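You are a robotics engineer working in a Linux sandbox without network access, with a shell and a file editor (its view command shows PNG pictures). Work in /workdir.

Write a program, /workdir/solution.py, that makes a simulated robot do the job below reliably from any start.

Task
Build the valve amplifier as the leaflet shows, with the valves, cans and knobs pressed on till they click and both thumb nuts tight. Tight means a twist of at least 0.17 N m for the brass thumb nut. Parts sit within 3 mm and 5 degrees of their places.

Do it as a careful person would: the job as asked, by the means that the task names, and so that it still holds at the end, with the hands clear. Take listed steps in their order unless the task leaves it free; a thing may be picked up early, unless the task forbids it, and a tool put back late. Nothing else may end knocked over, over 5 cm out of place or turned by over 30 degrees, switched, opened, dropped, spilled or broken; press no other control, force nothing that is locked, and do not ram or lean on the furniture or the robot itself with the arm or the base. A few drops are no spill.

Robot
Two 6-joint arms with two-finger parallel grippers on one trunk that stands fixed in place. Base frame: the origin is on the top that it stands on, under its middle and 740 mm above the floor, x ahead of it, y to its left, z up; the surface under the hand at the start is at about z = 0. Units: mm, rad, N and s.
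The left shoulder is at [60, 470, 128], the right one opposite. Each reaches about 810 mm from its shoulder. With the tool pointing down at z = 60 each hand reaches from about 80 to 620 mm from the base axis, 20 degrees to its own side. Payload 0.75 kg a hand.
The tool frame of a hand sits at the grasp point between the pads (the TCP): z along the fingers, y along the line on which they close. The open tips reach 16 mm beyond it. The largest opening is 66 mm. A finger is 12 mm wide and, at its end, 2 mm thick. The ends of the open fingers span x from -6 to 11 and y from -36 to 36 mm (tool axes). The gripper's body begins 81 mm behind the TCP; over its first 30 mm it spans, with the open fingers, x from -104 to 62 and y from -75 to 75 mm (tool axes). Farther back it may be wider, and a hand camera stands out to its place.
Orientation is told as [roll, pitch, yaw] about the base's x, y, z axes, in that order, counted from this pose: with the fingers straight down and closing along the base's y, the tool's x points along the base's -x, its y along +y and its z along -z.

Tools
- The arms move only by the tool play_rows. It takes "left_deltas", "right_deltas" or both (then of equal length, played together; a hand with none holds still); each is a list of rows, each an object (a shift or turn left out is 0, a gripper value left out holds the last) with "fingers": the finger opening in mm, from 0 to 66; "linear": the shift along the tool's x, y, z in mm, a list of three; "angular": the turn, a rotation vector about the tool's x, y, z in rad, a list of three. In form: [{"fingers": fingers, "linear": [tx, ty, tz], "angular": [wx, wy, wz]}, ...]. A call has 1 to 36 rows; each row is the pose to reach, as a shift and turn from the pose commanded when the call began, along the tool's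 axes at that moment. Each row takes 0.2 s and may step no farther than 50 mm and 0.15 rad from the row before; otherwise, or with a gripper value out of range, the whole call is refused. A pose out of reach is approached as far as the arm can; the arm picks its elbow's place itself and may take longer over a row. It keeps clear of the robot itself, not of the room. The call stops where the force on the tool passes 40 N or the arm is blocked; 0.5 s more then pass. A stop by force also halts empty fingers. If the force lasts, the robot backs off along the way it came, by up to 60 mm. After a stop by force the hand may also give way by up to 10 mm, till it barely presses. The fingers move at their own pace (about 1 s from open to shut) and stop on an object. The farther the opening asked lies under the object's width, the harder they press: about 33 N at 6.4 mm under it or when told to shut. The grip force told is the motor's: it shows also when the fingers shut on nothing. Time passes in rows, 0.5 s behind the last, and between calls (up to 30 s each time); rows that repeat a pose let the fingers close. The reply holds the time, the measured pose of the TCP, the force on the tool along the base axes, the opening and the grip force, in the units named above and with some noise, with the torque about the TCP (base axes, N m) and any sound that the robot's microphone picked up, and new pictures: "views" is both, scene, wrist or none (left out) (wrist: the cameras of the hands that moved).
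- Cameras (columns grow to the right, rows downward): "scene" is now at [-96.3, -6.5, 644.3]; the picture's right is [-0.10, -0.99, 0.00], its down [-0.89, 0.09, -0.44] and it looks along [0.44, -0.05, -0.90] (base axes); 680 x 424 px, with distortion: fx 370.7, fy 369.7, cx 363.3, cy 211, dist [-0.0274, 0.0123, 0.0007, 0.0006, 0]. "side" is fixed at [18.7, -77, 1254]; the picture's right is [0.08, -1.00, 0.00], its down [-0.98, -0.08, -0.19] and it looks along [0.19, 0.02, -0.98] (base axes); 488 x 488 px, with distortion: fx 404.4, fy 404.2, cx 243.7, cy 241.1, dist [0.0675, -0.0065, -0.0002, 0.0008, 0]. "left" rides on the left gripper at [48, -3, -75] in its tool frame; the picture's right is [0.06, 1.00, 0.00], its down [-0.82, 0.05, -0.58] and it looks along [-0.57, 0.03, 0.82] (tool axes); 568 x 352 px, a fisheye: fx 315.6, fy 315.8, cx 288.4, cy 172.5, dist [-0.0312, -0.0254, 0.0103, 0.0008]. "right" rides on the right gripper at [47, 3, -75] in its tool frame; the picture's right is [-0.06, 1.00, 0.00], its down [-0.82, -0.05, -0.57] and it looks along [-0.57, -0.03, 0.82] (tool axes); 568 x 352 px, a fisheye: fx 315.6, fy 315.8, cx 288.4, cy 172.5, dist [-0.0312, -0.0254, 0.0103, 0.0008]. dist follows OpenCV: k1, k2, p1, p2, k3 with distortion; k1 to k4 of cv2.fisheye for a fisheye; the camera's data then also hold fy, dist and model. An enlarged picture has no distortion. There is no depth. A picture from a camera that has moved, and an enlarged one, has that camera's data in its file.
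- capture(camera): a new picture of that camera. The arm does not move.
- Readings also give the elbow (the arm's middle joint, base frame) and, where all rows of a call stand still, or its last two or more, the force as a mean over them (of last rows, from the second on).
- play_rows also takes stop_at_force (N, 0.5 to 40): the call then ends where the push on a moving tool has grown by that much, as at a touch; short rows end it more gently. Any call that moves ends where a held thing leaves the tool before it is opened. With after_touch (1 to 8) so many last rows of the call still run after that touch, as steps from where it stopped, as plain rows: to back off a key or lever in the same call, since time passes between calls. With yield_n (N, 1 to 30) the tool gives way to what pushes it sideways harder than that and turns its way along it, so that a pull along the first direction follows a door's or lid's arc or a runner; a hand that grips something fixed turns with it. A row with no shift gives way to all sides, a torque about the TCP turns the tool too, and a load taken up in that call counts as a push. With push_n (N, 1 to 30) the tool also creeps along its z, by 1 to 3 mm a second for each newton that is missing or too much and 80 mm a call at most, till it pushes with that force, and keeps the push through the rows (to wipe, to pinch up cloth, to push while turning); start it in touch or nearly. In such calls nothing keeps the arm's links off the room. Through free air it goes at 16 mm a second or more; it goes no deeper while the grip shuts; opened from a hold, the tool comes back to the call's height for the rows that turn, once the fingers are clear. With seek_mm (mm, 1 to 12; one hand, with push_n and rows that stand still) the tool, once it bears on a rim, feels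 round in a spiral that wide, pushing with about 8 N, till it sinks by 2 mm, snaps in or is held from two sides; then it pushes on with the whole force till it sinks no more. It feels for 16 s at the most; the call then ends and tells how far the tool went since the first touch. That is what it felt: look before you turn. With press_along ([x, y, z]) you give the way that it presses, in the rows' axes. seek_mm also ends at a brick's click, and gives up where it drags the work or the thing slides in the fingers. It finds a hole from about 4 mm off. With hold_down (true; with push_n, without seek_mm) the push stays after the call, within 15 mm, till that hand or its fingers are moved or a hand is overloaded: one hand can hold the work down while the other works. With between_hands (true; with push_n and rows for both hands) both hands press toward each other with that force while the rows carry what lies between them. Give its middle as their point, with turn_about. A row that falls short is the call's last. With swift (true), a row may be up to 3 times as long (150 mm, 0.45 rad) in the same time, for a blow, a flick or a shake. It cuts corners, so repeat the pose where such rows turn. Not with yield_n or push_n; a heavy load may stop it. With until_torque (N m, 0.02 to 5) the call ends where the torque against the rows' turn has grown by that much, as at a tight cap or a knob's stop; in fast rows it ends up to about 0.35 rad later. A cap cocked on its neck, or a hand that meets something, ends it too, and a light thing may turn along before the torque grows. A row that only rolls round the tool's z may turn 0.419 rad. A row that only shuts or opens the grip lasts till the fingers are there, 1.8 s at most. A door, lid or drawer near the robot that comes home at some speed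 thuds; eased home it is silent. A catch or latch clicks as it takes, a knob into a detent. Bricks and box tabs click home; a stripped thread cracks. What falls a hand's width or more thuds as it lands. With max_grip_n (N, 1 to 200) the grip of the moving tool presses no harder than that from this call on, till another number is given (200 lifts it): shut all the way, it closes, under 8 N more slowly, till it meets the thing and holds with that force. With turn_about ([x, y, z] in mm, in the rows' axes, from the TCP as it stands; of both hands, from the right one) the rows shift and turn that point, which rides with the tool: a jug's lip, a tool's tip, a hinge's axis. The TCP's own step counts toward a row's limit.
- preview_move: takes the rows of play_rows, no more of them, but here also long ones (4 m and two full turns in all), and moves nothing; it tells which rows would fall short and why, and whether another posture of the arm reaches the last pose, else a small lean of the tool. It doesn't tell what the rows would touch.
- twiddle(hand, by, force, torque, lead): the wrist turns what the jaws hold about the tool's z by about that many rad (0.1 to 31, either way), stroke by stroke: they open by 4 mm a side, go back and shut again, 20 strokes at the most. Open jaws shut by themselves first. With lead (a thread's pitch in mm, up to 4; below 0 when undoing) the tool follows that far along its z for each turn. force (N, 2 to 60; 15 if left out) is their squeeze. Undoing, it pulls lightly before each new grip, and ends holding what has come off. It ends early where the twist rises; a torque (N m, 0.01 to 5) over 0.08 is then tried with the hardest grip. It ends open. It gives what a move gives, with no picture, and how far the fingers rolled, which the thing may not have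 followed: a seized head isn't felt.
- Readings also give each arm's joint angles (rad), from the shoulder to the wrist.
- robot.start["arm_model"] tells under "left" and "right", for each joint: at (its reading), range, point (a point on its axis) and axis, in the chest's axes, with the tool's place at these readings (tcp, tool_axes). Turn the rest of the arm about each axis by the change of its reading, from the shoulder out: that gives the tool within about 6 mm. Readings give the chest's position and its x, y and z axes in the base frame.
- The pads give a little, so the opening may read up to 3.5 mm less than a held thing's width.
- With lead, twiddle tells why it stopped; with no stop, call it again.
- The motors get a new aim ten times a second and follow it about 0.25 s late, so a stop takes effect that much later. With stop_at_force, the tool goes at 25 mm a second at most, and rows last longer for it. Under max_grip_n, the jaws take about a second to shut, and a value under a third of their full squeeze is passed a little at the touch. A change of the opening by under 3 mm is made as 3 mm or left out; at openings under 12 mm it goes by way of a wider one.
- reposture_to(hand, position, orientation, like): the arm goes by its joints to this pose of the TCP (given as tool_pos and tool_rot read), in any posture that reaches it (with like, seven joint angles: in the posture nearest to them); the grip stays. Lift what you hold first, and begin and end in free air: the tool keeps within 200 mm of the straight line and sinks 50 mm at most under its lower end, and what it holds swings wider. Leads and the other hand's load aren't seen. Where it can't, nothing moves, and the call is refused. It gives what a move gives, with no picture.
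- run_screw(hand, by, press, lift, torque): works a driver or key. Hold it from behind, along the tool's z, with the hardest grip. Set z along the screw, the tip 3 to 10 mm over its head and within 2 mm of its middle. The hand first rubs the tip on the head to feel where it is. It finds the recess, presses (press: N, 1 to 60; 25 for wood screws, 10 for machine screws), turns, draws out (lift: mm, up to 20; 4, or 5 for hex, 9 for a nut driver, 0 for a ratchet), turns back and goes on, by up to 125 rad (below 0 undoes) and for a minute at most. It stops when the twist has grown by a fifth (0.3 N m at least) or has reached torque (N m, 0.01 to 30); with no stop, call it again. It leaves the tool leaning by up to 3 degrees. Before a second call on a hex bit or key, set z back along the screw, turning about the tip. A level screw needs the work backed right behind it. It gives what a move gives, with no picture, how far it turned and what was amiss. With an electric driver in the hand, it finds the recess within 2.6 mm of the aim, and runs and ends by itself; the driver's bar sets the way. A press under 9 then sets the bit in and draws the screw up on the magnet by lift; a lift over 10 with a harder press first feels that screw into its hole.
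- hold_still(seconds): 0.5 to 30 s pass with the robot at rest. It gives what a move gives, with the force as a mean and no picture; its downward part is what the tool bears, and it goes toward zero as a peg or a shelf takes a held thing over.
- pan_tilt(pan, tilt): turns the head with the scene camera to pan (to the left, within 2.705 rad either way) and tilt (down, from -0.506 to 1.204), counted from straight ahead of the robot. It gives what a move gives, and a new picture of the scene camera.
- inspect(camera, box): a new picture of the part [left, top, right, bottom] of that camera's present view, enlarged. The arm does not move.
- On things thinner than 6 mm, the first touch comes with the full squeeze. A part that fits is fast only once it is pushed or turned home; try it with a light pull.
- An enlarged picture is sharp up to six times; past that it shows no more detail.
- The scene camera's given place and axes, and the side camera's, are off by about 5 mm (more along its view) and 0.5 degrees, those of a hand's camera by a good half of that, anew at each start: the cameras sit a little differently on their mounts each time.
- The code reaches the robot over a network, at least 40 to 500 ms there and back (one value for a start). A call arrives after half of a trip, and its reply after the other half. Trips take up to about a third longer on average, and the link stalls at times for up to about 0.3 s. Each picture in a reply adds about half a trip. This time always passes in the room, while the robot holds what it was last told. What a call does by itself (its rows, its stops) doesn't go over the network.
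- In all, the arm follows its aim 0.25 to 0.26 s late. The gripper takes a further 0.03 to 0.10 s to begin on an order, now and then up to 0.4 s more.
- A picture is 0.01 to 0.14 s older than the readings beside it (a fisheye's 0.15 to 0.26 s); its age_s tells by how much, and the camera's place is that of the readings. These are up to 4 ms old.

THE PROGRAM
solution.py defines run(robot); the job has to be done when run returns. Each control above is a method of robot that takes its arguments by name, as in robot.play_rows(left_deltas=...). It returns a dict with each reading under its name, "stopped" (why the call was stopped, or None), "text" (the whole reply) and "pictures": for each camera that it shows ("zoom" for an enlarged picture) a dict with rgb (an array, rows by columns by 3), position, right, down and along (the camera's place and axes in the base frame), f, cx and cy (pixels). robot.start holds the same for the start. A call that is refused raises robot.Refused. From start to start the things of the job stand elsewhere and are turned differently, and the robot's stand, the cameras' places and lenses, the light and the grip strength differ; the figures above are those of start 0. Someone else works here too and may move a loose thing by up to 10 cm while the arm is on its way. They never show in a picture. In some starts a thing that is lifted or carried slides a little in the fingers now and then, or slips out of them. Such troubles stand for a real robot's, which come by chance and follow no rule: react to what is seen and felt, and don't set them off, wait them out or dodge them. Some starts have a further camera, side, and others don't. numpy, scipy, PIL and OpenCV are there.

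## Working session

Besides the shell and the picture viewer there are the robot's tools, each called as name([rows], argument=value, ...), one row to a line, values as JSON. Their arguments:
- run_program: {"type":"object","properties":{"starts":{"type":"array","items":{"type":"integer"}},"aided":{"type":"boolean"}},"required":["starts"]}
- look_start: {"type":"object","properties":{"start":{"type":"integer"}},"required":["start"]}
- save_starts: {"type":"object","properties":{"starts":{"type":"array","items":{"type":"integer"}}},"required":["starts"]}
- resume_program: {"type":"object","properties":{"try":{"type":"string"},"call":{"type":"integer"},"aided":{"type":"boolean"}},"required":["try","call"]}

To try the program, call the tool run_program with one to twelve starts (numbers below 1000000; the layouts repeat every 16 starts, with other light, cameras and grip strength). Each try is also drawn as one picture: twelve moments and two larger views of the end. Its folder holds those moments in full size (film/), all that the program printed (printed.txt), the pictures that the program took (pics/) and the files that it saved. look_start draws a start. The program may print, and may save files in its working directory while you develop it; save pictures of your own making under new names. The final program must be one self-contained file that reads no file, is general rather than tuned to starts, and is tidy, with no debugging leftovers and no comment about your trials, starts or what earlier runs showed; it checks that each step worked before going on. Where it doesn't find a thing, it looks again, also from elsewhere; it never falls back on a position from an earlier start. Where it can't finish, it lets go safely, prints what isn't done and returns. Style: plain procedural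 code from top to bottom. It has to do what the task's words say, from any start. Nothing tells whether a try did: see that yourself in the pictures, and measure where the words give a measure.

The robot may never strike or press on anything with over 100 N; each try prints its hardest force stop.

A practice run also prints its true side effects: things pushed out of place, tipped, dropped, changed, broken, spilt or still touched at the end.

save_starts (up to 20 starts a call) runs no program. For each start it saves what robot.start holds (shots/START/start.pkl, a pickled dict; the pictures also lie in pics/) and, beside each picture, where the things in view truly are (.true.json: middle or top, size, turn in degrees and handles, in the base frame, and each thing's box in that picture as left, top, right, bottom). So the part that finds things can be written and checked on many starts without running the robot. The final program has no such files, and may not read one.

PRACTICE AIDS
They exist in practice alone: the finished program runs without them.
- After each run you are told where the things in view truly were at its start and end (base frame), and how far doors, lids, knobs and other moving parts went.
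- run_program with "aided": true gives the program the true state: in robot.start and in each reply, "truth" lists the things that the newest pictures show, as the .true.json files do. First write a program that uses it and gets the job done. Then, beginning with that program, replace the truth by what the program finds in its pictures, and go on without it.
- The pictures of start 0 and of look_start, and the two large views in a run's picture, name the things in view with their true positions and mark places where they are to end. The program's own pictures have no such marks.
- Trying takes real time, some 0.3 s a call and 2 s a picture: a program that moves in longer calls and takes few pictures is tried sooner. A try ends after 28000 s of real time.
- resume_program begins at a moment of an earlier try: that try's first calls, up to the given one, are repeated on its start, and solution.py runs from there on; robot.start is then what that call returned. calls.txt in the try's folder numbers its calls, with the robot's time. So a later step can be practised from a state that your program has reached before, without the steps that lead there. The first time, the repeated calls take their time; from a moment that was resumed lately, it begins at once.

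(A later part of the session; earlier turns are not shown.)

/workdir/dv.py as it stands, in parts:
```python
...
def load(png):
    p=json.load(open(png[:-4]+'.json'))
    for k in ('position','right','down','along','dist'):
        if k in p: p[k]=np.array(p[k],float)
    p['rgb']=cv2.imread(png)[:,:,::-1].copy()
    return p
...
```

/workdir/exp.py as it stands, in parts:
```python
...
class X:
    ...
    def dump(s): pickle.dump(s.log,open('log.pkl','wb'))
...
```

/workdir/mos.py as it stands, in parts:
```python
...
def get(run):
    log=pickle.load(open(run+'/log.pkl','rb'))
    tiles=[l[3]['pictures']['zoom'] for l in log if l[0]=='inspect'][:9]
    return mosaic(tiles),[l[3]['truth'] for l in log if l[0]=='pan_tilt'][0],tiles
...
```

```bash
cd /workdir && cat src/40_camera.py src/44_shapes.py src/46_fit.py
```

```text
# ---------------------------------------------------------------- cameras

SCENE = "scene"


def given_pose(picture):
    u, _, v = np.linalg.svd(np.column_stack([picture["right"], picture["down"], picture["along"]]))
    return frame(u @ v, picture["position"])


def camera_pose(camera, given=None):
    """The true pose of a camera: now, or when it was said to be at `given`."""
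    if camera == SCENE:
        return S.scene_pose
    arm = S.arms[camera]
    motors = motors_now(camera) if given is None else solve_joints(camera, given @ inverse(arm.given_mount))
    return tool_pose(camera, motors) @ arm.mount


def raw_pixels(camera, rays):
    """Where rays in a camera's frame fall in its plain, distorted picture."""
    lens = S.robot.start["pictures"][camera]
    off_axis = np.maximum(length(rays[:, :2]), 1e-9)
    angle = np.arctan2(off_axis, rays[:, 2])
    radius = angle if lens.get("model") == "fisheye" else np.tan(np.minimum(angle, 1.05))
    radius = radius * (1 + lens["dist"][0] * radius ** 2 + lens["dist"][1] * radius ** 4)
    return rays[:, :2] * (lens["f"] * radius / off_axis)[:, None] + (lens["cx"], lens["cy"])


def box_round(camera, points):
    """The part of a camera's picture that holds these points."""
    pixels = raw_pixels(camera, apply(inverse(camera_pose(camera)), points))
    size = S.robot.start["pictures"][camera]["rgb"].shape[1::-1]
    return np.clip(pixels.min(0), 0, size), np.clip(pixels.max(0), 0, size)


def enlarge(camera, low, high):
    if (high - low).min() < 8:
        raise Trouble(f"the place is out of the {camera} camera's view")
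    box = [int(v) for v in (*np.floor(low), *np.ceil(high))]
    picture = act("inspect", camera=camera, box=box)["pictures"]["zoom"]
    given = given_pose(picture)
    return Record(camera=camera, rgb=picture["rgb"], f=picture["f"], centre=np.array([picture["cx"], picture["cy"]]),
                  given=given, pose=camera_pose(camera, given), hidden_by=hand_hulls())


def look(camera, points):
    """An enlarged picture that shows these points."""
    return enlarge(camera, *box_round(camera, np.asarray(points, float)))


def panorama(points, tiles=3, f=1000.0):
    """One sharp picture from the scene camera, put together from enlarged ones."""
    low, high = box_round(SCENE, np.asarray(points, float))
    size = (high - low) / tiles
    parts = [enlarge(SCENE, np.maximum(low + size * cell - 2, low), np.minimum(low + size * np.add(cell, 1) + 2, high))
             for cell in np.ndindex(tiles, tiles)]
    corners = np.array([(np.array([(0, 0), p.rgb.shape[1::-1]]) - p.centre) * f / p.f for p in parts]).reshape(-1, 2)
    centre = -np.floor(corners.min(0))
    width, height = np.ceil(corners.max(0) + centre).astype(int)
    rgb = np.zeros((height, width, 3), np.uint8)
    for part in parts:
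        scale = f / part.f
        matrix = np.column_stack([scale * np.eye(2), centre - scale * part.centre])
        warped = cv2.warpAffine(part.rgb, matrix, (width, height))
        shown = cv2.warpAffine(np.uint8(part.rgb.any(-1)), matrix, (width, height), flags=cv2.INTER_NEAREST)
        inside = cv2.erode(shown, np.ones((3, 3))) > 0
        rgb[inside] = warped[inside]
    return Record(camera=SCENE, rgb=rgb, f=f, centre=centre, pose=S.scene_pose, hidden_by=[])


def project(view, points, pose=None):
    local = apply(inverse(view.pose if pose is None else pose), points)
    return view.f * local[..., :2] / np.maximum(local[..., 2:], 1.0) + view.centre


def on_level(view, pixels, z):
    """The points at height z that these pixels show."""
    flat = (np.asarray(pixels, float) - view.centre) / view.f
    rays = np.concatenate([flat, np.ones_like(flat[..., :1])], -1) @ view.pose[:3, :3].T
    return view.pose[:3, 3] + rays * ((z - view.pose[2, 3]) / np.minimum(rays[..., 2:], -1e-3))


def pixels_per_mm(view, point):
    return view.f / max(apply(inverse(view.pose), point)[2], 1.0)


def cube(centre, half):
    return np.asarray(centre, float) + np.multiply(half, 2 * np.array(list(np.ndindex(2, 2, 2))) - 1)


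# ---------------------------------------------------------------- what the parts look like

ANY, RED, YELLOW, BLUE, BLACK, COPPER, BRASS, GREY, CREAM, WOOD = range(10)
UP = (0, 0, 1)


def piece(points, colour=ANY, weight=1.0, facing=None, solid=False):
    """A convex piece of a thing. A flat one shows only from the side that it is facing."""
    return Record(points=np.asarray(points, float), colour=colour, weight=weight, facing=facing, solid=solid)


def disc(radius, z, x=0.0, y=0.0):
    return circle(radius, z, around(32)) + (x, y, 0)


def drum(radius, low, high, rounding=0.0):
    bends = np.linspace(0, np.pi / 2, 5 if rounding else 1)
    return np.concatenate([disc(radius, low)] + [disc(radius - rounding * (1 - np.cos(a)), high - rounding * (1 - np.sin(a)))
                                                 for a in bends])


def rounded_block(half, rounding):
    ball = unit(np.array([p for p in np.ndindex(3, 3, 3) if p != (1, 1, 1)]) - 1.0)
    return (cube((0, 0, half[2]), np.subtract(half, rounding))[:, None] + rounding * ball).reshape(-1, 3)


def plug():
    return [piece(drum(9.3, 2, 13), ANY, 0.4), piece(drum(4, 0, 13), ANY, 0.4)]


def valve(colour, radius, base_top, height, glass, dome):
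    return [piece(drum(radius, 13, base_top, 0.8), colour, 1.6, solid=True), piece(drum(glass, base_top, height, dome), ANY, 0.7),
            piece(disc(glass - 0.7, base_top + 4), ANY, 0.3), piece(disc(glass - 0.7, height - 15), ANY, 0.3)] + plug()


def can(radius, height, lid):
    return [piece(drum(radius, 13, height, 1.5), BLUE, solid=True), piece(disc(lid, height), GREY, 0.7, UP)] + plug()


def tube(radius, bore, height, colour, inside):
    return [piece(drum(radius, 0, height), colour), piece(disc(radius, height), colour, 1.0, UP),
            piece(disc(bore, height), inside, 1.0 + 4 / bore, UP), piece(disc(bore, 0), inside, 1.0, (0, 0, -1))]


def knob(radius, height, cap):
    return [piece(drum(radius, 0, height, 1.0), BLACK), piece(disc(cap, height), GREY, 1.0, UP)]


def transformer(long, wide, height, rounding, band):
    return [piece(rounded_block((long, wide, height / 2), rounding), BLACK), piece(cube((0, 0, height), (long, band, 0)), GREY, 1.0, UP),
            *(piece(cube((side * long, 0, height / 2), (0, band, height / 2)), GREY, 0.5, (side, 0, 0)) for side in (-1, 1))]


def guard(long, wide, thick, inner, outer, stud_x, stud):
    holes = [(inner, 30), (inner, -30), (outer, 88), (outer, -88), (stud, stud_x), (stud, -stud_x)]
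    return [piece(cube((0, 0, thick), (long, wide, 0)), GREY, 0.6, UP)] + [piece(disc(r, thick, x), ANY, 1.0, UP) for r, x in holes]


# ---------------------------------------------------------------- fitting shapes to pictures

DIRECTIONS = 12
# Each colour's log(red / green), log(blue / green) and log(brightness) against the chassis's
# plate: the middles, then the spreads.
COLOURS = {}


def patch(view, points, detail):
    """The part of a view round these points, at most `detail` pixels a mm, as edge and colour maps."""
    pixels = project(view, points)
    size = view.rgb.shape[1::-1]
    low, high = np.clip(pixels.min(0), 0, size).astype(int), np.clip(pixels.max(0) + 1, 0, size).astype(int)
    scale = pixels_per_mm(view, np.mean(points, 0))
    shrink = min(1.0, detail / scale)
    if (high - low).min() * shrink < 8:
        return None
    crop = view.rgb[low[1]:high[1], low[0]:high[0]]
    rgb = cv2.resize(np.float32(crop / S.white[view.camera]), None, fx=shrink, fy=shrink, interpolation=cv2.INTER_AREA)
    smooth = cv2.GaussianBlur(rgb, (0, 0), 0.9)
    down, across = np.gradient(smooth, axis=(0, 1))
    xx, xy, yy = (across * across).sum(-1), (across * down).sum(-1), (down * down).sum(-1)
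    slopes = np.array([np.sqrt(abs(xx * c * c + 2 * xy * c * s + yy * s * s))
                       for c, s, _ in circle(1, 0, around(DIRECTIONS) / 2).astype(np.float32)])
    edges = np.maximum(slopes - np.roll(slopes, DIRECTIONS // 2, 0) - 0.004, 0)
    edges *= cv2.erode(np.uint8(rgb.any(-1)), np.ones((7, 7)))
    red, green, blue = np.log(np.moveaxis(smooth, -1, 0) + 0.04)
    return Record(camera=view.camera, pose=view.pose, f=view.f * shrink, centre=(view.centre - low + 0.5) * shrink - 0.5,
                  scale=scale * shrink, edges=edges / (edges + 0.012), hidden_by=view.hidden_by,
                  tint=np.stack([red - green, blue - green, (red + green + blue) / 3], -1))


def likeness(tint, colour):
    """From 0 to 1: how well these tints match a colour."""
    if colour == ANY:
        return np.ones(tint.shape[:-1], np.float32)
    middle, spread = np.float32(COLOURS[colour])
    return 1 / (1 + (((tint - middle) / spread) ** 2).sum(-1) ** 2)


def hull_of(pixels):
    return cv2.convexHull(np.float32(pixels), returnPoints=False)[:, 0]


def within(pixels, corners, margin=0.0):
    """Which pixels lie inside a convex hull by more than the margin."""
    along = unit(np.roll(corners, -1, 0) - corners)
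    inward = along[:, ::-1] * (-1, 1)
    return (pixels @ inward.T - (corners * inward).sum(1)).min(1) > margin


def outline(view, pieces, pose, spacing=2.5):
    """Points on the edges that a thing shows, with each one's inward direction in the picture."""
    eye = apply(inverse(pose), view.pose[:3, 3])
    shown = []
    for part in pieces:
        middle = part.points.mean(0)
        if part.facing is None or unit(eye - middle) @ part.facing > 0.12:
            pixels = project(view, apply(pose, part.points))
            ring = hull_of(pixels)
            shown.append((part, length(eye - middle), part.points[ring], pixels[ring]))
    covers = [(-1, p[hull_of(p)]) for p in (project(view, points) for points in view.hidden_by)]
    covers += [(far, pixels) for part, far, _, pixels in shown if part.solid]
    rows = []
    for part, far, corners, pixels in shown:
        sides = np.roll(pixels, -1, 0) - pixels
        marks = np.append(0, length(sides).cumsum())
        count = int(marks[-1] * far / view.f / spacing) + 4
        at = (np.arange(count) + 0.5) * marks[-1] / count
        side = np.searchsorted(marks, at) - 1
        share = ((at - marks[side]) / np.diff(marks)[side])[:, None]
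        points = corners[side] + share * (np.roll(corners, -1, 0) - corners)[side]
        seen = project(view, apply(pose, points))
        clear = ((seen > 2) & (seen < np.array(view.tint.shape[1::-1]) - 3)).all(1)
        for nearer, cover in covers:
            if nearer < far and part.facing is None or nearer < 0:
                clear &= ~within(seen, cover, -1.0)
        rows.append(np.column_stack([points, unit(sides[side])[:, ::-1] * (-1, 1), np.full(count, part.colour),
                                     np.full(count, part.weight)])[clear])
    rows = np.concatenate(rows)
    return Record(points=rows[:, :3], inward=rows[:, 3:5], colours=rows[:, 5].astype(int), weights=rows[:, 6],
                  direction=np.round(heading(rows[:, 3:5]) * DIRECTIONS / np.pi).astype(int) % DIRECTIONS)


def inset(view):
    """How many pixels inside an edge its colour is read."""
    return 1.6 + 0.3 * view.scale


def nearest_pixel(view, pixels):
    height, width = view.tint.shape[:2]
    return np.clip((pixels[..., 1] + 0.5).astype(int), 0, height - 1), np.clip((pixels[..., 0] + 0.5).astype(int), 0, width - 1)


def rough_scores(view, pieces, pose, poses):
    """How well each of many poses near one fits a picture, give or take a millimetre or two."""
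    if not hasattr(view, "wide_edges"):
        view.wide_edges = np.array([cv2.blur(cv2.dilate(e, np.ones((3, 3))), (3, 3)) for e in view.edges])
        view.likeness = np.array([likeness(view.tint, colour) for colour in range(len(COLOURS) + 1)])
    line = outline(view, pieces, pose, 4.0)
    pixels = project(view, apply(poses, line.points))
    edge = view.wide_edges[(line.direction, *nearest_pixel(view, pixels))]
    colour = view.likeness[(line.colours, *nearest_pixel(view, pixels + (inset(view) + 1) * line.inward))]
    return (edge * (0.2 + 0.8 * colour)) @ line.weights / (line.weights.sum() + 3)


def edge_offsets(view, line, pose, reach):
    """For each outline point: how far inward the matching edge lies, and how sure that is."""
    steps = np.arange(-int(3 * reach) - 2, int(3 * reach) + 3)
    pixels = project(view, apply(pose, line.points))[:, None] + steps[:, None] * line.inward[:, None]
    layers = np.broadcast_to(line.direction[:, None], pixels.shape[:2])
    edge = ndimage.map_coordinates(view.edges, [layers, pixels[..., 1], pixels[..., 0]], order=1)
    before, here, after = edge[:, :-2], edge[:, 1:-1], edge[:, 2:]
    offsets = steps[1:-1] + np.clip(0.5 * (after - before) / np.maximum(2 * here - before - after, 1e-6), -0.5, 0.5)
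    sure = here * (here > before) * (here >= after) * np.exp(-0.5 * (offsets / reach) ** 2)
    tint = view.tint[nearest_pixel(view, pixels[:, 1:-1] + inset(view) * line.inward[:, None])]
    for colour in np.unique(line.colours):
        sure[line.colours == colour] *= 0.2 + 0.8 * likeness(tint[line.colours == colour], colour)
    return (sure ** 2 * offsets).sum(1) / ((sure ** 2).sum(1) + 1e-9), sure.max(1, initial=0)


def refine(views, pieces, pose, expected, doubt, reaches=(2.0, 1.5, 1.0, 0.7, 0.5, 0.3, 0.3)):
    """Fit a pose to the edges in these patches. Gives it with a score from 0 to 1 for each patch.

    `doubt` tells how far the pose may differ from `expected`: a shift and a turn in that frame."""
    change = to_vector(inverse(expected) @ pose)
    for reach in reaches:
        nudged = expected @ np.array([from_vector(change + d) for d in np.diag([1e-3] * 6)])
        normal, pull, scores = np.diag(np.power(doubt, -2.0)), -change * np.power(doubt, -2.0), []
        for view in views:
            line = outline(view, pieces, pose)
            spread = max(reach * view.scale, 0.9)
            offsets, sure = edge_offsets(view, line, pose, spread)
            moves = project(view, apply(nudged, line.points)) - project(view, apply(pose, line.points))
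            slopes = (moves * line.inward).sum(-1) / 1e-3
            weights = sure * line.weights / spread ** 2
            normal, pull = normal + (slopes * weights) @ slopes.T, pull + slopes @ (weights * offsets)
            scores.append(sure @ line.weights / (line.weights.sum() + 5))
        change = change + np.linalg.solve(normal, pull)
        pose = expected @ from_vector(change)
    return pose, np.array(scores)
```

```bash
cd /workdir && cat src/50_calibrate.py src/60_tmp.py && cat solution.py && cat mos.py g2.py g3.py dv.py
```

```text
# ---------------------------------------------------------------- the chassis and calibration

# The chassis's frame lies on the table under its middle, x along it and y towards its back.
PLATE_Z, SOCKET_Z = 45.5, 59.7
SOCKETS = np.array([(x, -6, SOCKET_Z) for x in (-88, -30, 30, 88)] + [(x, 64, SOCKET_Z) for x in (-52, 0, 52)])
PIN_HOLES = np.concatenate([socket + circle(8.73, 0, around(8)) for socket in SOCKETS])
DIAL_DOTS = np.concatenate([circle(18.77, PLATE_Z, np.radians(np.linspace(-45, 225, 11))) + (x, -69.1, 0)
                            for x in (-49.4, 49.4)])
DOTS = np.concatenate([PIN_HOLES, DIAL_DOTS])


def dark_spots(view, scale):
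    """Round dark spots on a light ground, as rows of column, row and diameter in mm."""
    grey = view.rgb.astype(np.float32).mean(-1)
    kernel = cv2.getStructuringElement(cv2.MORPH_ELLIPSE, (int(14 * scale) | 1,) * 2)
    ground = cv2.morphologyEx(cv2.GaussianBlur(grey, (0, 0), 0.7), cv2.MORPH_CLOSE, kernel)
    depth = 1 - grey / np.maximum(ground, 1)
    labels, _ = ndimage.label((depth > 0.28) & (ground > 0.5 * np.percentile(grey, 95)))
    spots = []
    for label, box in enumerate(ndimage.find_objects(labels), 1):
        box = tuple(slice(max(0, side.start - 2), side.stop + 2) for side in box)
        inside = labels[box] == label
        area = inside.sum()
        if area < 3:
            continue
        narrow, wide = np.linalg.eigvalsh(np.cov(np.nonzero(inside)) + np.eye(2) / 12)
        if wide < 4 * narrow and (area < 12 or area > 0.85 * 4 * np.pi * np.sqrt(narrow * wide)):
            row, column = ndimage.center_of_mass(np.clip(depth[box] - 0.12, 0, 0.3) * ndimage.binary_dilation(inside))
            spots.append((column + box[1].start, row + box[0].start, 2 * np.sqrt(area / np.pi) / scale))
    return np.array(spots).reshape(-1, 3)


def match_sockets(view, spots):
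    """The chassis's pose as this view has it, and which spots are which sockets' bores."""
    bores = spots[(spots[:, 2] > 5) & (spots[:, 2] < 14), :2]
    seen = on_level(view, bores, SOCKET_Z) @ (1, 1j, 0)
    pattern = SOCKETS @ (1, 1j, 0)
    best = (4.2, None)
    for a, b in ((0, 3), (0, 6), (3, 4), (1, 6), (2, 4)):
        factors = (seen[:, None] - seen) / (pattern[a] - pattern[b])
        for i, j in zip(*np.nonzero(abs(abs(factors) - 1) < 0.2)):
            placed = seen[j] + factors[i, j] * (pattern - pattern[b])
            gaps = abs(placed[:, None] - seen)
            score = np.exp(-(gaps.min(1) / 9) ** 2).sum()
            if score > best[0]:
                best = (score, (gaps, seen[j] - factors[i, j] * pattern[b], np.angle(factors[i, j])))
    if best[1] is None:
        raise Trouble("the chassis's sockets were not seen")
    gaps, middle, yaw = best[1]
    near = gaps.min(1) < 9
    return shift(middle.real, middle.imag) @ turn(Z, yaw), SOCKETS[near], bores[gaps.argmin(1)[near]]


def sight_chassis(view):
    """The camera's true pose, from the dots on the empty chassis, with the dots and their pixels."""
    scale = pixels_per_mm(view, apply(S.chassis, SOCKETS.mean(0)))
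    spots = dark_spots(view, scale)
    _, points, pixels = match_sockets(view, spots)
    small = spots[spots[:, 2] < 5, :2]
    change = np.zeros(6)

    def misses(v):
        seen = project(view, apply(S.chassis, points), view.pose @ from_vector(v))
        return np.concatenate([(seen - pixels).ravel() / 0.3, v[:3] / 20, v[3:] / 0.08])

    for allowed in (2.5, 1.5, 0.7, None):
        change = least_squares(misses, change, loss="soft_l1", x_scale="jac").x
        if allowed is None:
            return view.pose @ from_vector(change), apply(S.chassis, points), pixels
        gaps = length(project(view, apply(S.chassis, DOTS), view.pose @ from_vector(change))[:, None] - small)
        near = gaps.min(1, initial=np.inf) < allowed * scale
        if near.sum() < 25:
            raise Trouble("too few of the chassis's dots were seen")
        points, pixels = DOTS[near], small[gaps.argmin(1)[near]]


# How far the joints' zeros, the arm's base and the camera's mount may be off.
ERROR_SIZES = np.array([0.07] * 6 + [10, 10, 5, 0.01, 0.01, 0.001] + [3, 3, 3, 0.005, 0.005, 0.005])


def set_errors(hand, errors):
    arm = S.arms[hand]
    arm.offsets = errors[:6]
    arm.base = shift(*SHOULDER[hand]) @ from_vector(errors[6:12]) @ inverse(shift(*SHOULDER[hand]))
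    arm.mount = arm.given_mount @ from_vector(errors[12:])


def fit_arm(hand, sightings):
    """Fit the arm's errors to its camera's views of the chassis; gives the typical miss in mm."""
    def misses(scaled):
        set_errors(hand, scaled * ERROR_SIZES)
        return np.concatenate([(project(view, points, camera_pose(hand, view.given)) - pixels).ravel()
                               / pixels_per_mm(view, points[0]) / 0.15 for view, points, pixels in sightings] + [scaled])

    result = least_squares(misses, np.zeros(len(ERROR_SIZES)), diff_step=1e-4, max_nfev=15)
    return 0.15 * np.sqrt(np.mean(misses(result.x) ** 2))


def calibration_postures(hand, count):
    """Postures, high above the table, whose views of the chassis tell most about the arm's errors."""
    random = np.random.default_rng(0)
    middle = apply(S.chassis, (0, 0, SOCKET_Z))
    tries = 4000
    cameras = (shift(*middle) @ turn(Z, random.uniform(-np.pi, np.pi, tries)) @ turn(Y, random.uniform(0, 0.9, tries))
               @ shift(z=random.uniform(220, 450, tries)) @ DOWN @ turn(Z, random.uniform(-np.pi, np.pi, tries))
               @ turn(X, -0.17))
    tools = cameras @ inverse(S.arms[hand].mount)
    postures = motors_for(hand, tools)
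    body = apply(tools, cube((-20, 0, -60), (85, 75, 80)))
    safe = (body[..., 2].min(1) > 170) & (body[..., 0].max(1) < 500) & (length(body[..., :2]).min(1) > 170)
    postures = postures[safe & (joint_room(postures) > 0.08) & (abs(postures[:, 3]) < 1.4)][:150]
    marks = apply(S.chassis, SOCKETS)

    def directions(errors):
        set_errors(hand, errors)
        local = apply(inverse(tool_pose(hand, postures) @ S.arms[hand].mount), marks)
        return (local[..., :2] / local[..., 2:]).reshape(len(postures), -1) / 2e-4

    slopes = np.stack([directions(e) - directions(-e) for e in np.diag(ERROR_SIZES * 0.01)], -1) / 0.02
    set_errors(hand, 0 * ERROR_SIZES)
    gains, known, chosen = np.swapaxes(slopes, 1, 2) @ slopes, np.eye(len(ERROR_SIZES)), []
    for _ in range(min(count, len(postures))):
        chosen.append(np.linalg.slogdet(known + gains)[1].argmax())
        known, gains[chosen[-1]] = known + gains[chosen[-1]], 0
    return sorted(postures[chosen], key=lambda q: q[5])


def calibrate_arm(hand):
    sightings, miss = [], np.inf
    for posture in calibration_postures(hand, 9):
        try:
            travel(hand, posture)
            view = look(hand, apply(S.chassis, cube((0, -5, 47), (125, 105, 7))))
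            sightings.append((view, *sight_chassis(view)[1:]))
        except Trouble:
            continue
        S.arms[hand].mount_readings.append(inverse(read_pose(hand)) @ view.given)
        S.arms[hand].given_mount = from_vector(to_vector(np.array(S.arms[hand].mount_readings)).mean(0))
        miss = fit_arm(hand, sightings)
    park(hand)
    note("calibrated", hand, len(sightings), miss, np.degrees(S.arms[hand].offsets), to_vector(S.arms[hand].base))  # dev
    if len(sightings) < 6 or miss > 0.5:
        raise Trouble(f"the {hand} arm could not be calibrated")


def calibrate():
    """Find the chassis, then bring the scene camera and both arms into line with it."""
    S.scene_pose = given_pose(act("pan_tilt", pan=-0.1, tilt=0.98)["pictures"][SCENE])
    view = panorama(WORK_AREA)
    S.chassis = match_sockets(view, dark_spots(view, pixels_per_mm(view, (300, -100, 50))))[0]
    view = look(SCENE, apply(S.chassis, cube((0, -5, 47), (110, 95, 7))))
    S.scene_pose = sight_chassis(view)[0]
    for hand in (RIGHT, LEFT):
        calibrate_arm(hand)


WORK_AREA = [(20, -480, 0), (20, 380, 0), (720, -600, 60), (720, 420, 60), (150, -560, 60), (150, 420, 60)]


def travel(hand, goal):
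    reset_aim(hand)
    here = solve_joints(hand, S.arms[hand].aim)
    for lift in (0, 0.1, 0.2, 0.35, 0.5):
        way = np.array([here, here, goal, goal]) - np.outer([0, lift, lift, 0], np.eye(6)[1])
        body = apply(tool_pose(hand, np.linspace(way[1], way[2], 15)), cube((-20, 0, -60), (85, 75, 80)))[..., 2].min(1)
        if body.min() > min(body[0], body[-1], 170) - 1 and (lift or min(body[0], body[-1]) > 140): break
    return follow(hand, list(way[1:] if lift else way[2:]) + [goal])


def park(hand):
    travel(hand, PARKED)


def wake(robot):
    S.robot, S.now = robot, robot.start
    S.arms = {}
    for hand in (LEFT, RIGHT):
        mount = inverse(read_pose(hand)) @ given_pose(robot.start["pictures"][hand])
        S.arms[hand] = Record(aim=read_pose(hand), aim_known=False, lag=USUAL_LAG, given_mount=mount, mount_readings=[mount])
        set_errors(hand, 0 * ERROR_SIZES)
import sys; sys.path.insert(0,'/workdir')
from dev import *; from amp import *
def run(robot):
    wake(begin(robot))
    for h in (LEFT,RIGHT): park(h)
    calibrate(); note('chassis',to_vector(S.chassis),time.time()-T0); snap('cal')
    views={'pan':panorama(WORK_AREA)}
    # wrist views of every part
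    for t in robot.start['truth']+S.robot.truth:
        key=(t['name'],round(t['centre'][0]/5),round(t['centre'][1]/5))
        if key in views or 'chassis' in t['name']: continue
        c=np.array(t['centre'],float); h=LEFT if c[1]>0 else RIGHT; views[key]=[t]
        az=heading(np.subtract(SHOULDER[h],c))
        for da,tilt in ((0,0.2),(0.7,0.8),(-0.7,0.8)):
            cam=shift(*c)@turn(Z,az+da)@turn(Y,tilt)@shift(z=250)@DOWN@turn(Z,np.pi/2)@turn(X,-0.15)
            for roll in (0,0.8,-0.8,1.6,-1.6,3.1):
                T=cam@turn(Z,roll)@inverse(S.arms[h].mount); q=motors_for(h,T)
                b=apply(T,cube((-20,0,-60),(85,75,80)))
                if joint_room(q)>0 and b[:,2].min()>60 and b[:,0].max()<540 and length(b[:,:2]).min()>130: break
            else: continue
            try:
                travel(h,q); views[key].append(look(h,cube(c,np.array([1,1,.2])*max(t['size'])*0.5)))
            except Trouble as e: note(e)
        park(h)
    keep('views',views); print(time.time()-T0)
from dv import *
import pickle,sys
def mosaic(tiles,f=1000):
    cs=np.array([[(np.array(c)-[t['cx'],t['cy']])*f/t['f'] for c in((0,0),t['rgb'].shape[1::-1])] for t in tiles]).reshape(-1,2)
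    lo,hi=np.floor(cs.min(0)),np.ceil(cs.max(0)); size=tuple((hi-lo).astype(int))
    out=np.zeros(size[::-1]+(3,),np.uint8)
    for t in tiles:
        s=f/t['f']; M=np.array([[s,0,-lo[0]-s*t['cx']],[0,s,-lo[1]-s*t['cy']]])
        cv2.warpAffine(t['rgb'],M,size,out,cv2.INTER_LINEAR,cv2.BORDER_TRANSPARENT)
    return dict(tiles[0],rgb=out,f=f,cx=-lo[0],cy=-lo[1])
def get(run):
    log=pickle.load(open(run+'/log.pkl','rb'))
    tiles=[l[3]['pictures']['zoom'] for l in log if l[0]=='inspect'][:9]
    return mosaic(tiles),[l[3]['truth'] for l in log if l[0]=='pan_tilt'][0],tiles
if __name__=='__main__':
    m,t,tiles=get(sys.argv[1]); print(m['rgb'].shape,[t['f'] for t in tiles]); save('a',m['rgb'])
from dev import *; from amp import *
from dv import save
def fixup(run):
    """load a run, lift its world by 5.5 mm"""
    restore(f'runs/{run}/cal.pkl'); V=pickle.load(open(f'runs/{run}/views.pkl','rb'))
    ch=S.robot.start['truth'][0]; G=shift(*ch['centre'][:2],5.5)@inverse(shift(*S.chassis[:3,3])); S.chassis=shift(z=-5.5)@G@S.chassis
    for k,v in V.items():
        for w in ([v] if k=='pan' else v[1:]): w.pose=G@w.pose
    return V
def plane(view,origin,ax,ay,u,v,s,step=10,gam=.7):
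    U,W=np.meshgrid(np.arange(*u,1/s),np.arange(v[1],v[0],-1/s)); uv=project(view,origin+U[...,None]*ax+W[...,None]*ay).astype(np.float32)
    im=cv2.remap(view.rgb,uv[...,0],uv[...,1],cv2.INTER_CUBIC); im=(255*np.clip(im/200,0,1)**gam).astype(np.uint8); g=im.copy()
    for a in range(int(np.ceil(u[0]/step))*step,int(u[1]),step): x=int(round((a-u[0])*s)); cv2.line(g,(x,0),(x,4000),(0,255,0),1); cv2.putText(im,str(a),(x,10),0,.35,(255,0,255))
    for a in range(int(np.ceil(v[0]/step))*step,int(v[1]),step): y=int(round((v[1]-a)*s)); cv2.line(g,(0,y),(4000,y),(0,255,0),1); cv2.putText(im,str(a),(0,y),0,.35,(255,0,255))
    return cv2.addWeighted(im,.75,g,.25,0)
if __name__=='__main__':
    import glob,json
    from dv import load
    V=fixup('009_start38')
    ims=[]
    for k,v in V.items():
        if k!='pan' and v[0]['centre'][2]<18 and v[0]['size'][2]>60 and k[0] not in [i[0] for i in ims]:
            t=v[0]; print(t); w=v[1]; c=np.array(t['centre'],float)
            # axis direction from the picture: try all and keep the one with the most symmetric picture
            best=None
            for a in np.radians(np.arange(0,180,1.)):
                ax=np.array([np.cos(a),np.sin(a),0]); ay=unit(np.cross(w.pose[:3,3]-c,ax))
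                U,W=np.meshgrid(np.arange(-30,30,1.),np.arange(-22,22,.5)); uv=project(w,c+U[...,None]*ax+W[...,None]*ay).astype(np.float32)
                im=cv2.remap(w.rgb,uv[...,0],uv[...,1],cv2.INTER_LINEAR).astype(float); s=(np.diff(im.mean(1),axis=0)**2).sum()
                if best is None or s>best[0]: best=(s,ax,ay)
            print(np.degrees(heading(best[1])),unit(w.pose[:3,3]-c)@best[1])
            ims.append((k[0],plane(w,c,best[1],best[2],(-55,55),(-22,22),8,5)))
    save('a',np.vstack([np.hstack([i[1] for i in ims[j:j+2]]) for j in (0,2)]))
from g2 import *
import amp
def draw(view,pieces,pose,size=380,margin=8,gam=.75):
    pts=apply(pose,np.concatenate([p.points for p in pieces])); px=project(view,pts); m=margin*pixels_per_mm(view,pts.mean(0))
    lo,hi=px.min(0)-m,px.max(0)+m; k=size/(hi-lo).max(); lo=(lo+hi)/2-size/2/k
    im=cv2.warpAffine(view.rgb,np.c_[k*np.eye(2),-k*lo],(size,size),flags=cv2.INTER_CUBIC); im=(255*np.clip(im/220,0,1)**gam).astype(np.uint8)
    v=Record(**vars(view)); v.tint=view.rgb
    for p in (project(v,apply(pose,outline(v,pieces,pose).points))-lo)*k: cv2.circle(im,tuple(int(a*16) for a in p),16,(0,255,0),-1,cv2.LINE_AA,4)
    return im
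def sheet(ims,cols,name='a'):
    ims=list(ims)
    while len(ims)%cols: ims.append(ims[0]*0)
    save(name,np.vstack([np.hstack(ims[i:i+cols]) for i in range(0,len(ims),cols)]))
SH={'capacitor can':(can,[15,72,12]),'input valve':(lambda *a:valve(YELLOW,*a),[14.5,31,69,13.5,8]),'power valve':(lambda *a:valve(RED,*a),[15.5,33,90,14.5,8]),
 'rectifier valve':(lambda *a:valve(BLACK,*a),[16,33,100,15,8]),'valve shield':(lambda *a:tube(*a,COPPER,ANY),[20,18,66]),'guard spacer':(lambda *a:tube(*a,GREY,BLACK),[10,3,52]),
 'brass thumb nut':(lambda *a:tube(*a,BRASS,BLACK),[12.3,2.7,14]),'output transformer':(transformer,[26,23,50,4,9]),'valve guard':(guard,[156,28,5,22,18,144,3.2])}
def start_pose(t,flip=0):
    T=shift(*t['centre'])@turn(Z,np.radians(t['yaw']))
    return T
if __name__=='__main__':
    for c in range(1,10): COLOURS[c]=([0,0,0],[99,99,99])
    rng=np.random.default_rng(0); out={}
    for run in ('009_start33','009_start38'):
        V=fixup(run); S.white={c:np.array([170,165,140.]) for c in (SCENE,LEFT,RIGHT)}; V['pan'].hidden_by=[]
        for k,v in V.items():
            if k=='pan': continue
            t=v[0]; f,a=SH[t['name']]; pcs=f(*a); views=v[1:]+[V['pan']]; H=t['size'][2]
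            for w in views: w.hidden_by=[]
            box=cube(t['centre'],max(t['size'])*.5+12); coarse=[p for p in (patch(w,box,1.5) for w in views) if p]
            best=(0,)
            lying=t.get('tilt',0)>45
            for yaw in (np.arange(0,360,5) if lying else t['yaw']+np.array([0,90])):
                T=shift(*t['centre'])@turn(Z,np.radians(yaw))@turn(Y,np.radians(t.get('tilt',0))*lying)@shift(z=-H/2)
                P=shift(*(rng.normal(size=(3,400 if lying else 3000))*[[2.5],[2.5],[1]]))@T
                s=sum(rough_scores(c,pcs,T,P) for c in coarse)
                if s.max()>best[0]: best=(s.max(),P[s.argmax()])
            fine=[p for p in (patch(w,box,5) for w in views) if p]
            T,sc=refine(fine,pcs,best[1],best[1],[5,5,5,.1,.1,.1])
            print(run[-2:],t['name'],t['centre'],apply(T,(0,0,H/2))-t['centre'],np.degrees(np.arccos(T[2,2])).round(1),t.get('tilt'),sc)
            out.setdefault(t['name'],[]).append((views,T))
    pickle.dump(out,open('data/fits.pkl','wb'))
"""development helpers"""
import cv2, json, glob, numpy as np
from scipy.spatial.transform import Rotation as Rot
np.set_printoptions(precision=2,suppress=True,linewidth=200)
def load(png):
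    p=json.load(open(png[:-4]+'.json'))
    for k in ('position','right','down','along','dist'):
        if k in p: p[k]=np.array(p[k],float)
    p['rgb']=cv2.imread(png)[:,:,::-1].copy()
    return p
def cam_pose(p):
    R=np.array([p['right'],p['down'],p['along']]).T
    u,_,v=np.linalg.svd(R)
    return u@v,p['position']
def to_px(p,v):
    v=np.asarray(v,float)
    x,y=v[...,0]/v[...,2],v[...,1]/v[...,2]
    if p.get('model')=='fisheye':
        r=np.hypot(v[...,0],v[...,1])+1e-9; t=np.arctan2(r,v[...,2]); k=p['dist']
        d=t*(1+k[0]*t**2+k[1]*t**4+k[2]*t**6+k[3]*t**8)
        x,y=v[...,0]/r*d,v[...,1]/r*d
    elif 'dist' in p:
        k=p['dist']; r2=x*x+y*y; g=1+k[0]*r2+k[1]*r2**2+k[4]*r2**3
        x,y=x*g+2*k[2]*x*y+k[3]*(r2+2*x*x),y*g+k[2]*(r2+2*y*y)+2*k[3]*x*y
    return np.stack([p['f']*x+p['cx'],p.get('fy',p['f'])*y+p['cy']],-1)
def proj(p,P,pose=None):
    R,t=pose or cam_pose(p)
    return to_px(p,(np.asarray(P,float)-t)@R)
def save(name,rgb,s=1):
    if s!=1: rgb=cv2.resize(rgb,None,fx=s,fy=s,interpolation=cv2.INTER_CUBIC)
    cv2.imwrite('/workdir/v/'+name+'.png',np.ascontiguousarray(rgb[...,::-1]) if rgb.ndim==3 else rgb)
```

View /workdir/start0/pics/000_scene.png

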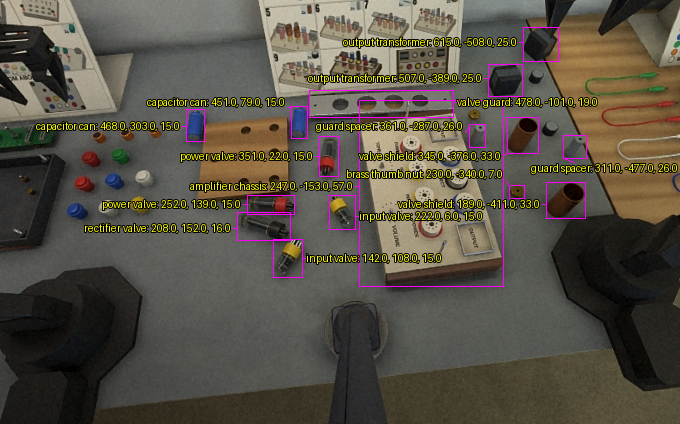

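```bash
cd /workdir; ls shots | tr '\n' ' '; ls shots/0 shots/0/pics; python3 -c "
import json,glob
t=json.load(open('shots/0/pics/'+[f for f in __import__('os').listdir('shots/0/pics') if 'scene.true' in f][0]))
print(json.dumps(t)[:1800])"
```

```text
0 1 10 11 12 13 14 15 2 3 4 5 6 7 8 9 shots/0:
pics
start.pkl

shots/0/pics:
000_left.json
000_left.png
000_left.true.json
000_right.json
000_right.png
000_right.true.json
000_scene.json
000_scene.png
000_scene.true.json
000_side.json
000_side.png
000_side.true.json
{"time_s": 0.0, "things": [{"name": "amplifier chassis", "centre": [247.0, -153.0, 57.0], "size": [344.0, 200.0, 114.0], "yaw": -178.0, "tilt": 0, "foot_top_z": [0.0, 114.0], "box": [359, 100, 503, 286]}, {"name": "valve guard", "centre": [478.0, -101.0, 19.0], "size": [312.0, 56.0, 5.0], "yaw": -93.0, "tilt": 0, "foot_top_z": [16.0, 21.0], "box": [309, 90, 453, 117]}, {"name": "output transformer", "centre": [507.0, -389.0, 25.0], "size": [52.0, 46.0, 50.0], "yaw": 93.0, "tilt": 0, "foot_top_z": [0.0, 50.0], "box": [488, 64, 522, 96]}, {"name": "valve shield", "centre": [345.0, -376.0, 33.0], "size": [40.0, 39.0, 66.0], "yaw": -163.0, "tilt": 0, "foot_top_z": [0.0, 66.0], "box": [507, 117, 538, 153]}, {"name": "guard spacer", "centre": [311.0, -477.0, 26.0], "size": [20.0, 20.0, 52.0], "yaw": -139.0, "tilt": 0, "foot_top_z": [0.0, 52.0], "box": [563, 135, 586, 158]}, {"name": "output transformer", "centre": [615.0, -508.0, 25.0], "size": [52.0, 46.0, 50.0], "yaw": -157.0, "tilt": 0, "foot_top_z": [0.0, 50.0], "box": [523, 27, 558, 61]}, {"name": "valve shield", "centre": [189.0, -411.0, 33.0], "size": [40.0, 39.0, 66.0], "yaw": 74.0, "tilt": 0, "foot_top_z": [0.0, 66.0], "box": [546, 182, 585, 218]}, {"name": "guard spacer", "centre": [361.0, -287.0, 26.0],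 "size": [20.0, 20.0, 52.0], "yaw": -63.0, "tilt": 0, "foot_top_z": [0.0, 52.0], "box": [469, 124, 485, 147]}, {"name": "rectifier valve", "centre": [208.0, 152.0, 16.0], "size": [32.0, 32.0, 99.0], "yaw": 64.0, "tilt": 91, "foot_top_z": [-1.0, 32.0], "box": [237, 212, 290, 240]}, {"name": "capacitor can", "centre": [451.0, 79.0, 15.0], "size": [30.0, 30.0, 71.0], "yaw": -7.0, "tilt": 90, "foot_top_z": [0.0, 30.0], "box": [291, 106, 307, 138]}, {"name": "capacitor can", "centre": [468.0, 303.0, 15.0], "size": [30.0, 
```

```bash
cd /workdir && cat > lay.py <<'E'
from mos import get
import pickle,numpy as np
ab={'amplifier chassis':'CH','valve guard':'G','output transformer':'T','valve shield':'S','guard spacer':'sp','rectifier valve':'R','capacitor can':'C','power valve':'P','input valve':'I','brass thumb nut':'n'}
L={}
for s in range(16,32):
    m,t,tiles=get(f'runs/00{7 if s<24 else 8}_start{s}')
    L[s%16]=t
    o=[]
    for k in ['CH','G','R','C','P','I','T','S','sp','n']:
        for a in t:
            if ab.get(a['name'])==k:
                c=a['centre']; e=''
                if k in('CH','G'): e=f" y{a['yaw']:.0f}"
                if k in 'RCPI' and not 85<a['tilt']<95: e=f" z{c[2]:.0f}t{a['tilt']}"
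                if k not in 'RCPI' and a['tilt']>5: e+=f" t{a['tilt']}"
                o.append(f"{k}({c[0]:.0f},{c[1]:.0f}{e})")
    print(s%16,' '.join(o))
pickle.dump(L,open('data/layouts.pkl','wb'))
E
python3 lay.py
```

```text
0 CH(247,-153 y-178) G(478,-101 y-93) R(208,152) C(451,79) C(468,304) P(351,23) P(252,139) I(222,7) I(142,108) T(507,-389) T(615,-507) S(346,-376) S(190,-410) sp(311,-477) sp(361,-287) n(230,-340)
1 CH(315,-150 y-90) G(478,-157 y-94) R(80,-95) C(179,96) C(488,82 z20t99) P(169,-22 z45t0) P(531,159) I(148,227) I(425,280) T(283,-392) T(470,-503) S(583,-433) S(229,-460) sp(99,-230) sp(354,-446) n(447,-376)
2 CH(329,-107 y-92) G(478,-100 y-90) R(328,325) C(105,128) C(506,143) P(497,172 z45t0) P(191,280) I(495,235) I(475,351) T(484,-314) T(544,-443) S(316,-485) S(356,-365) sp(124,-214) sp(180,-102) n(51,-332)
3 CH(315,-100 y-90) G(478,-100 y-90) R(491,108) C(162,102) C(541,199 z36t0) P(482,329) P(371,324) I(96,-55) I(491,171) T(439,-367) T(109,-330) S(595,-382) S(335,-346) sp(252,-416) sp(321,-457) n(507,-436)
4 CH(197,-178 y-180) G(456,-125 y-89) R(201,12) C(302,312) C(571,184) P(112,-5) P(358,37) I(222,182) I(155,232) T(472,-394) T(203,-474) S(400,-489) S(195,-383) sp(296,-444) sp(449,-318) n(552,-432)
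5 CH(210,-101 y-91) G(457,-76 y-95) R(483,144 z50t0) C(426,325) C(117,171) P(554,221) P(217,129) I(248,327) I(365,344) T(626,-389) T(516,-438) S(325,-391) S(394,-426) sp(268,-506) sp(140,-325) n(346,-181)
6 CH(315,-100 y-90) G(475,-70 y-89) R(376,327) C(372,128 z43t0) C(213,263) P(194,146) P(565,150) I(508,296) I(113,93) T(469,-341) T(492,-492) S(326,-352) S(299,-424) sp(455,-423) sp(397,-431) n(618,-407)
7 CH(315,-100 y-90) G(464,-96 y-91) R(407,312) C(231,194 z20t99) C(508,206) P(219,112 z19t98) P(126,5) I(623,185) I(299,345) T(433,-419) T(598,-372) S(578,-461) S(319,-434) sp(508,-324) sp(146,-140) n(360,-348)
8 CH(315,-100 y-90) G(483,-70 y-90) R(228,326) C(558,180) C(116,52) P(231,129) P(302,186 z52t0) I(192,230) I(420,350) T(473,-508) T(472,-418) S(574,-379) S(307,-434) sp(491,-342) sp(217,-399) n(367,-436)
9 CH(295,-129 y89) G(473,-103 y-88) R(484,115) C(504,307) C(509,235) P(138,13) P(170,259) I(527,172) I(246,142) T(654,-369) T(271,-398) S(490,-390) S(190,-457) sp(338,-422) sp(418,-444) n(145,-334)
10 CH(313,-98 y-86) G(479,-99 y-89) R(401,332) C(232,292) C(496,277) P(497,136) P(210,163) I(593,235) I(439,195 z42t0) T(437,-341) T(301,-380) S(262,-471) S(587,-457) sp(192,-429) sp(165,-347) n(96,-311)
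11 CH(320,-95 y-86) G(480,-115 y-90) R(437,307) C(503,105) C(365,131 z43t0) P(523,259) P(193,191) I(181,263) I(523,203) T(334,-375) T(504,-473) S(239,-358) S(534,-362) sp(143,-122) sp(68,-297) n(363,-528)
12 CH(315,-100 y-90) G(483,-131 y-93) R(495,270) C(230,131) C(121,-16) P(533,152) P(420,312) I(148,194) I(290,340) T(473,-415) T(445,-507) S(396,-384) S(305,-455) sp(499,-349) sp(157,-300) n(343,-376)
13 CH(247,-119 y-88) G(398,-104 y-89) R(69,102) C(229,335) C(440,100) P(329,320) P(120,264) I(489,172) I(510,253) T(539,-362) T(397,-411) S(322,-391) S(357,-491) sp(199,-442) sp(381,-306) n(207,-387)
14 CH(315,-100 y-90) G(478,-100 y-90) R(515,103 z32t61) C(374,198 z43t0) C(508,204) P(200,159) P(226,330) I(614,191) I(500,336) T(316,-435) T(139,-276) S(583,-430) S(444,-317) sp(204,-409) sp(338,-325) n(390,-384)
15 CH(315,-100 y-90) G(481,-113 y-89) R(350,326) C(207,251) C(535,160) P(501,245 z19t97) P(539,306) I(110,45) I(456,82) T(601,-417) T(488,-362) S(391,-322) S(529,-483) sp(306,-477) sp(174,-116) n(398,-481)
```

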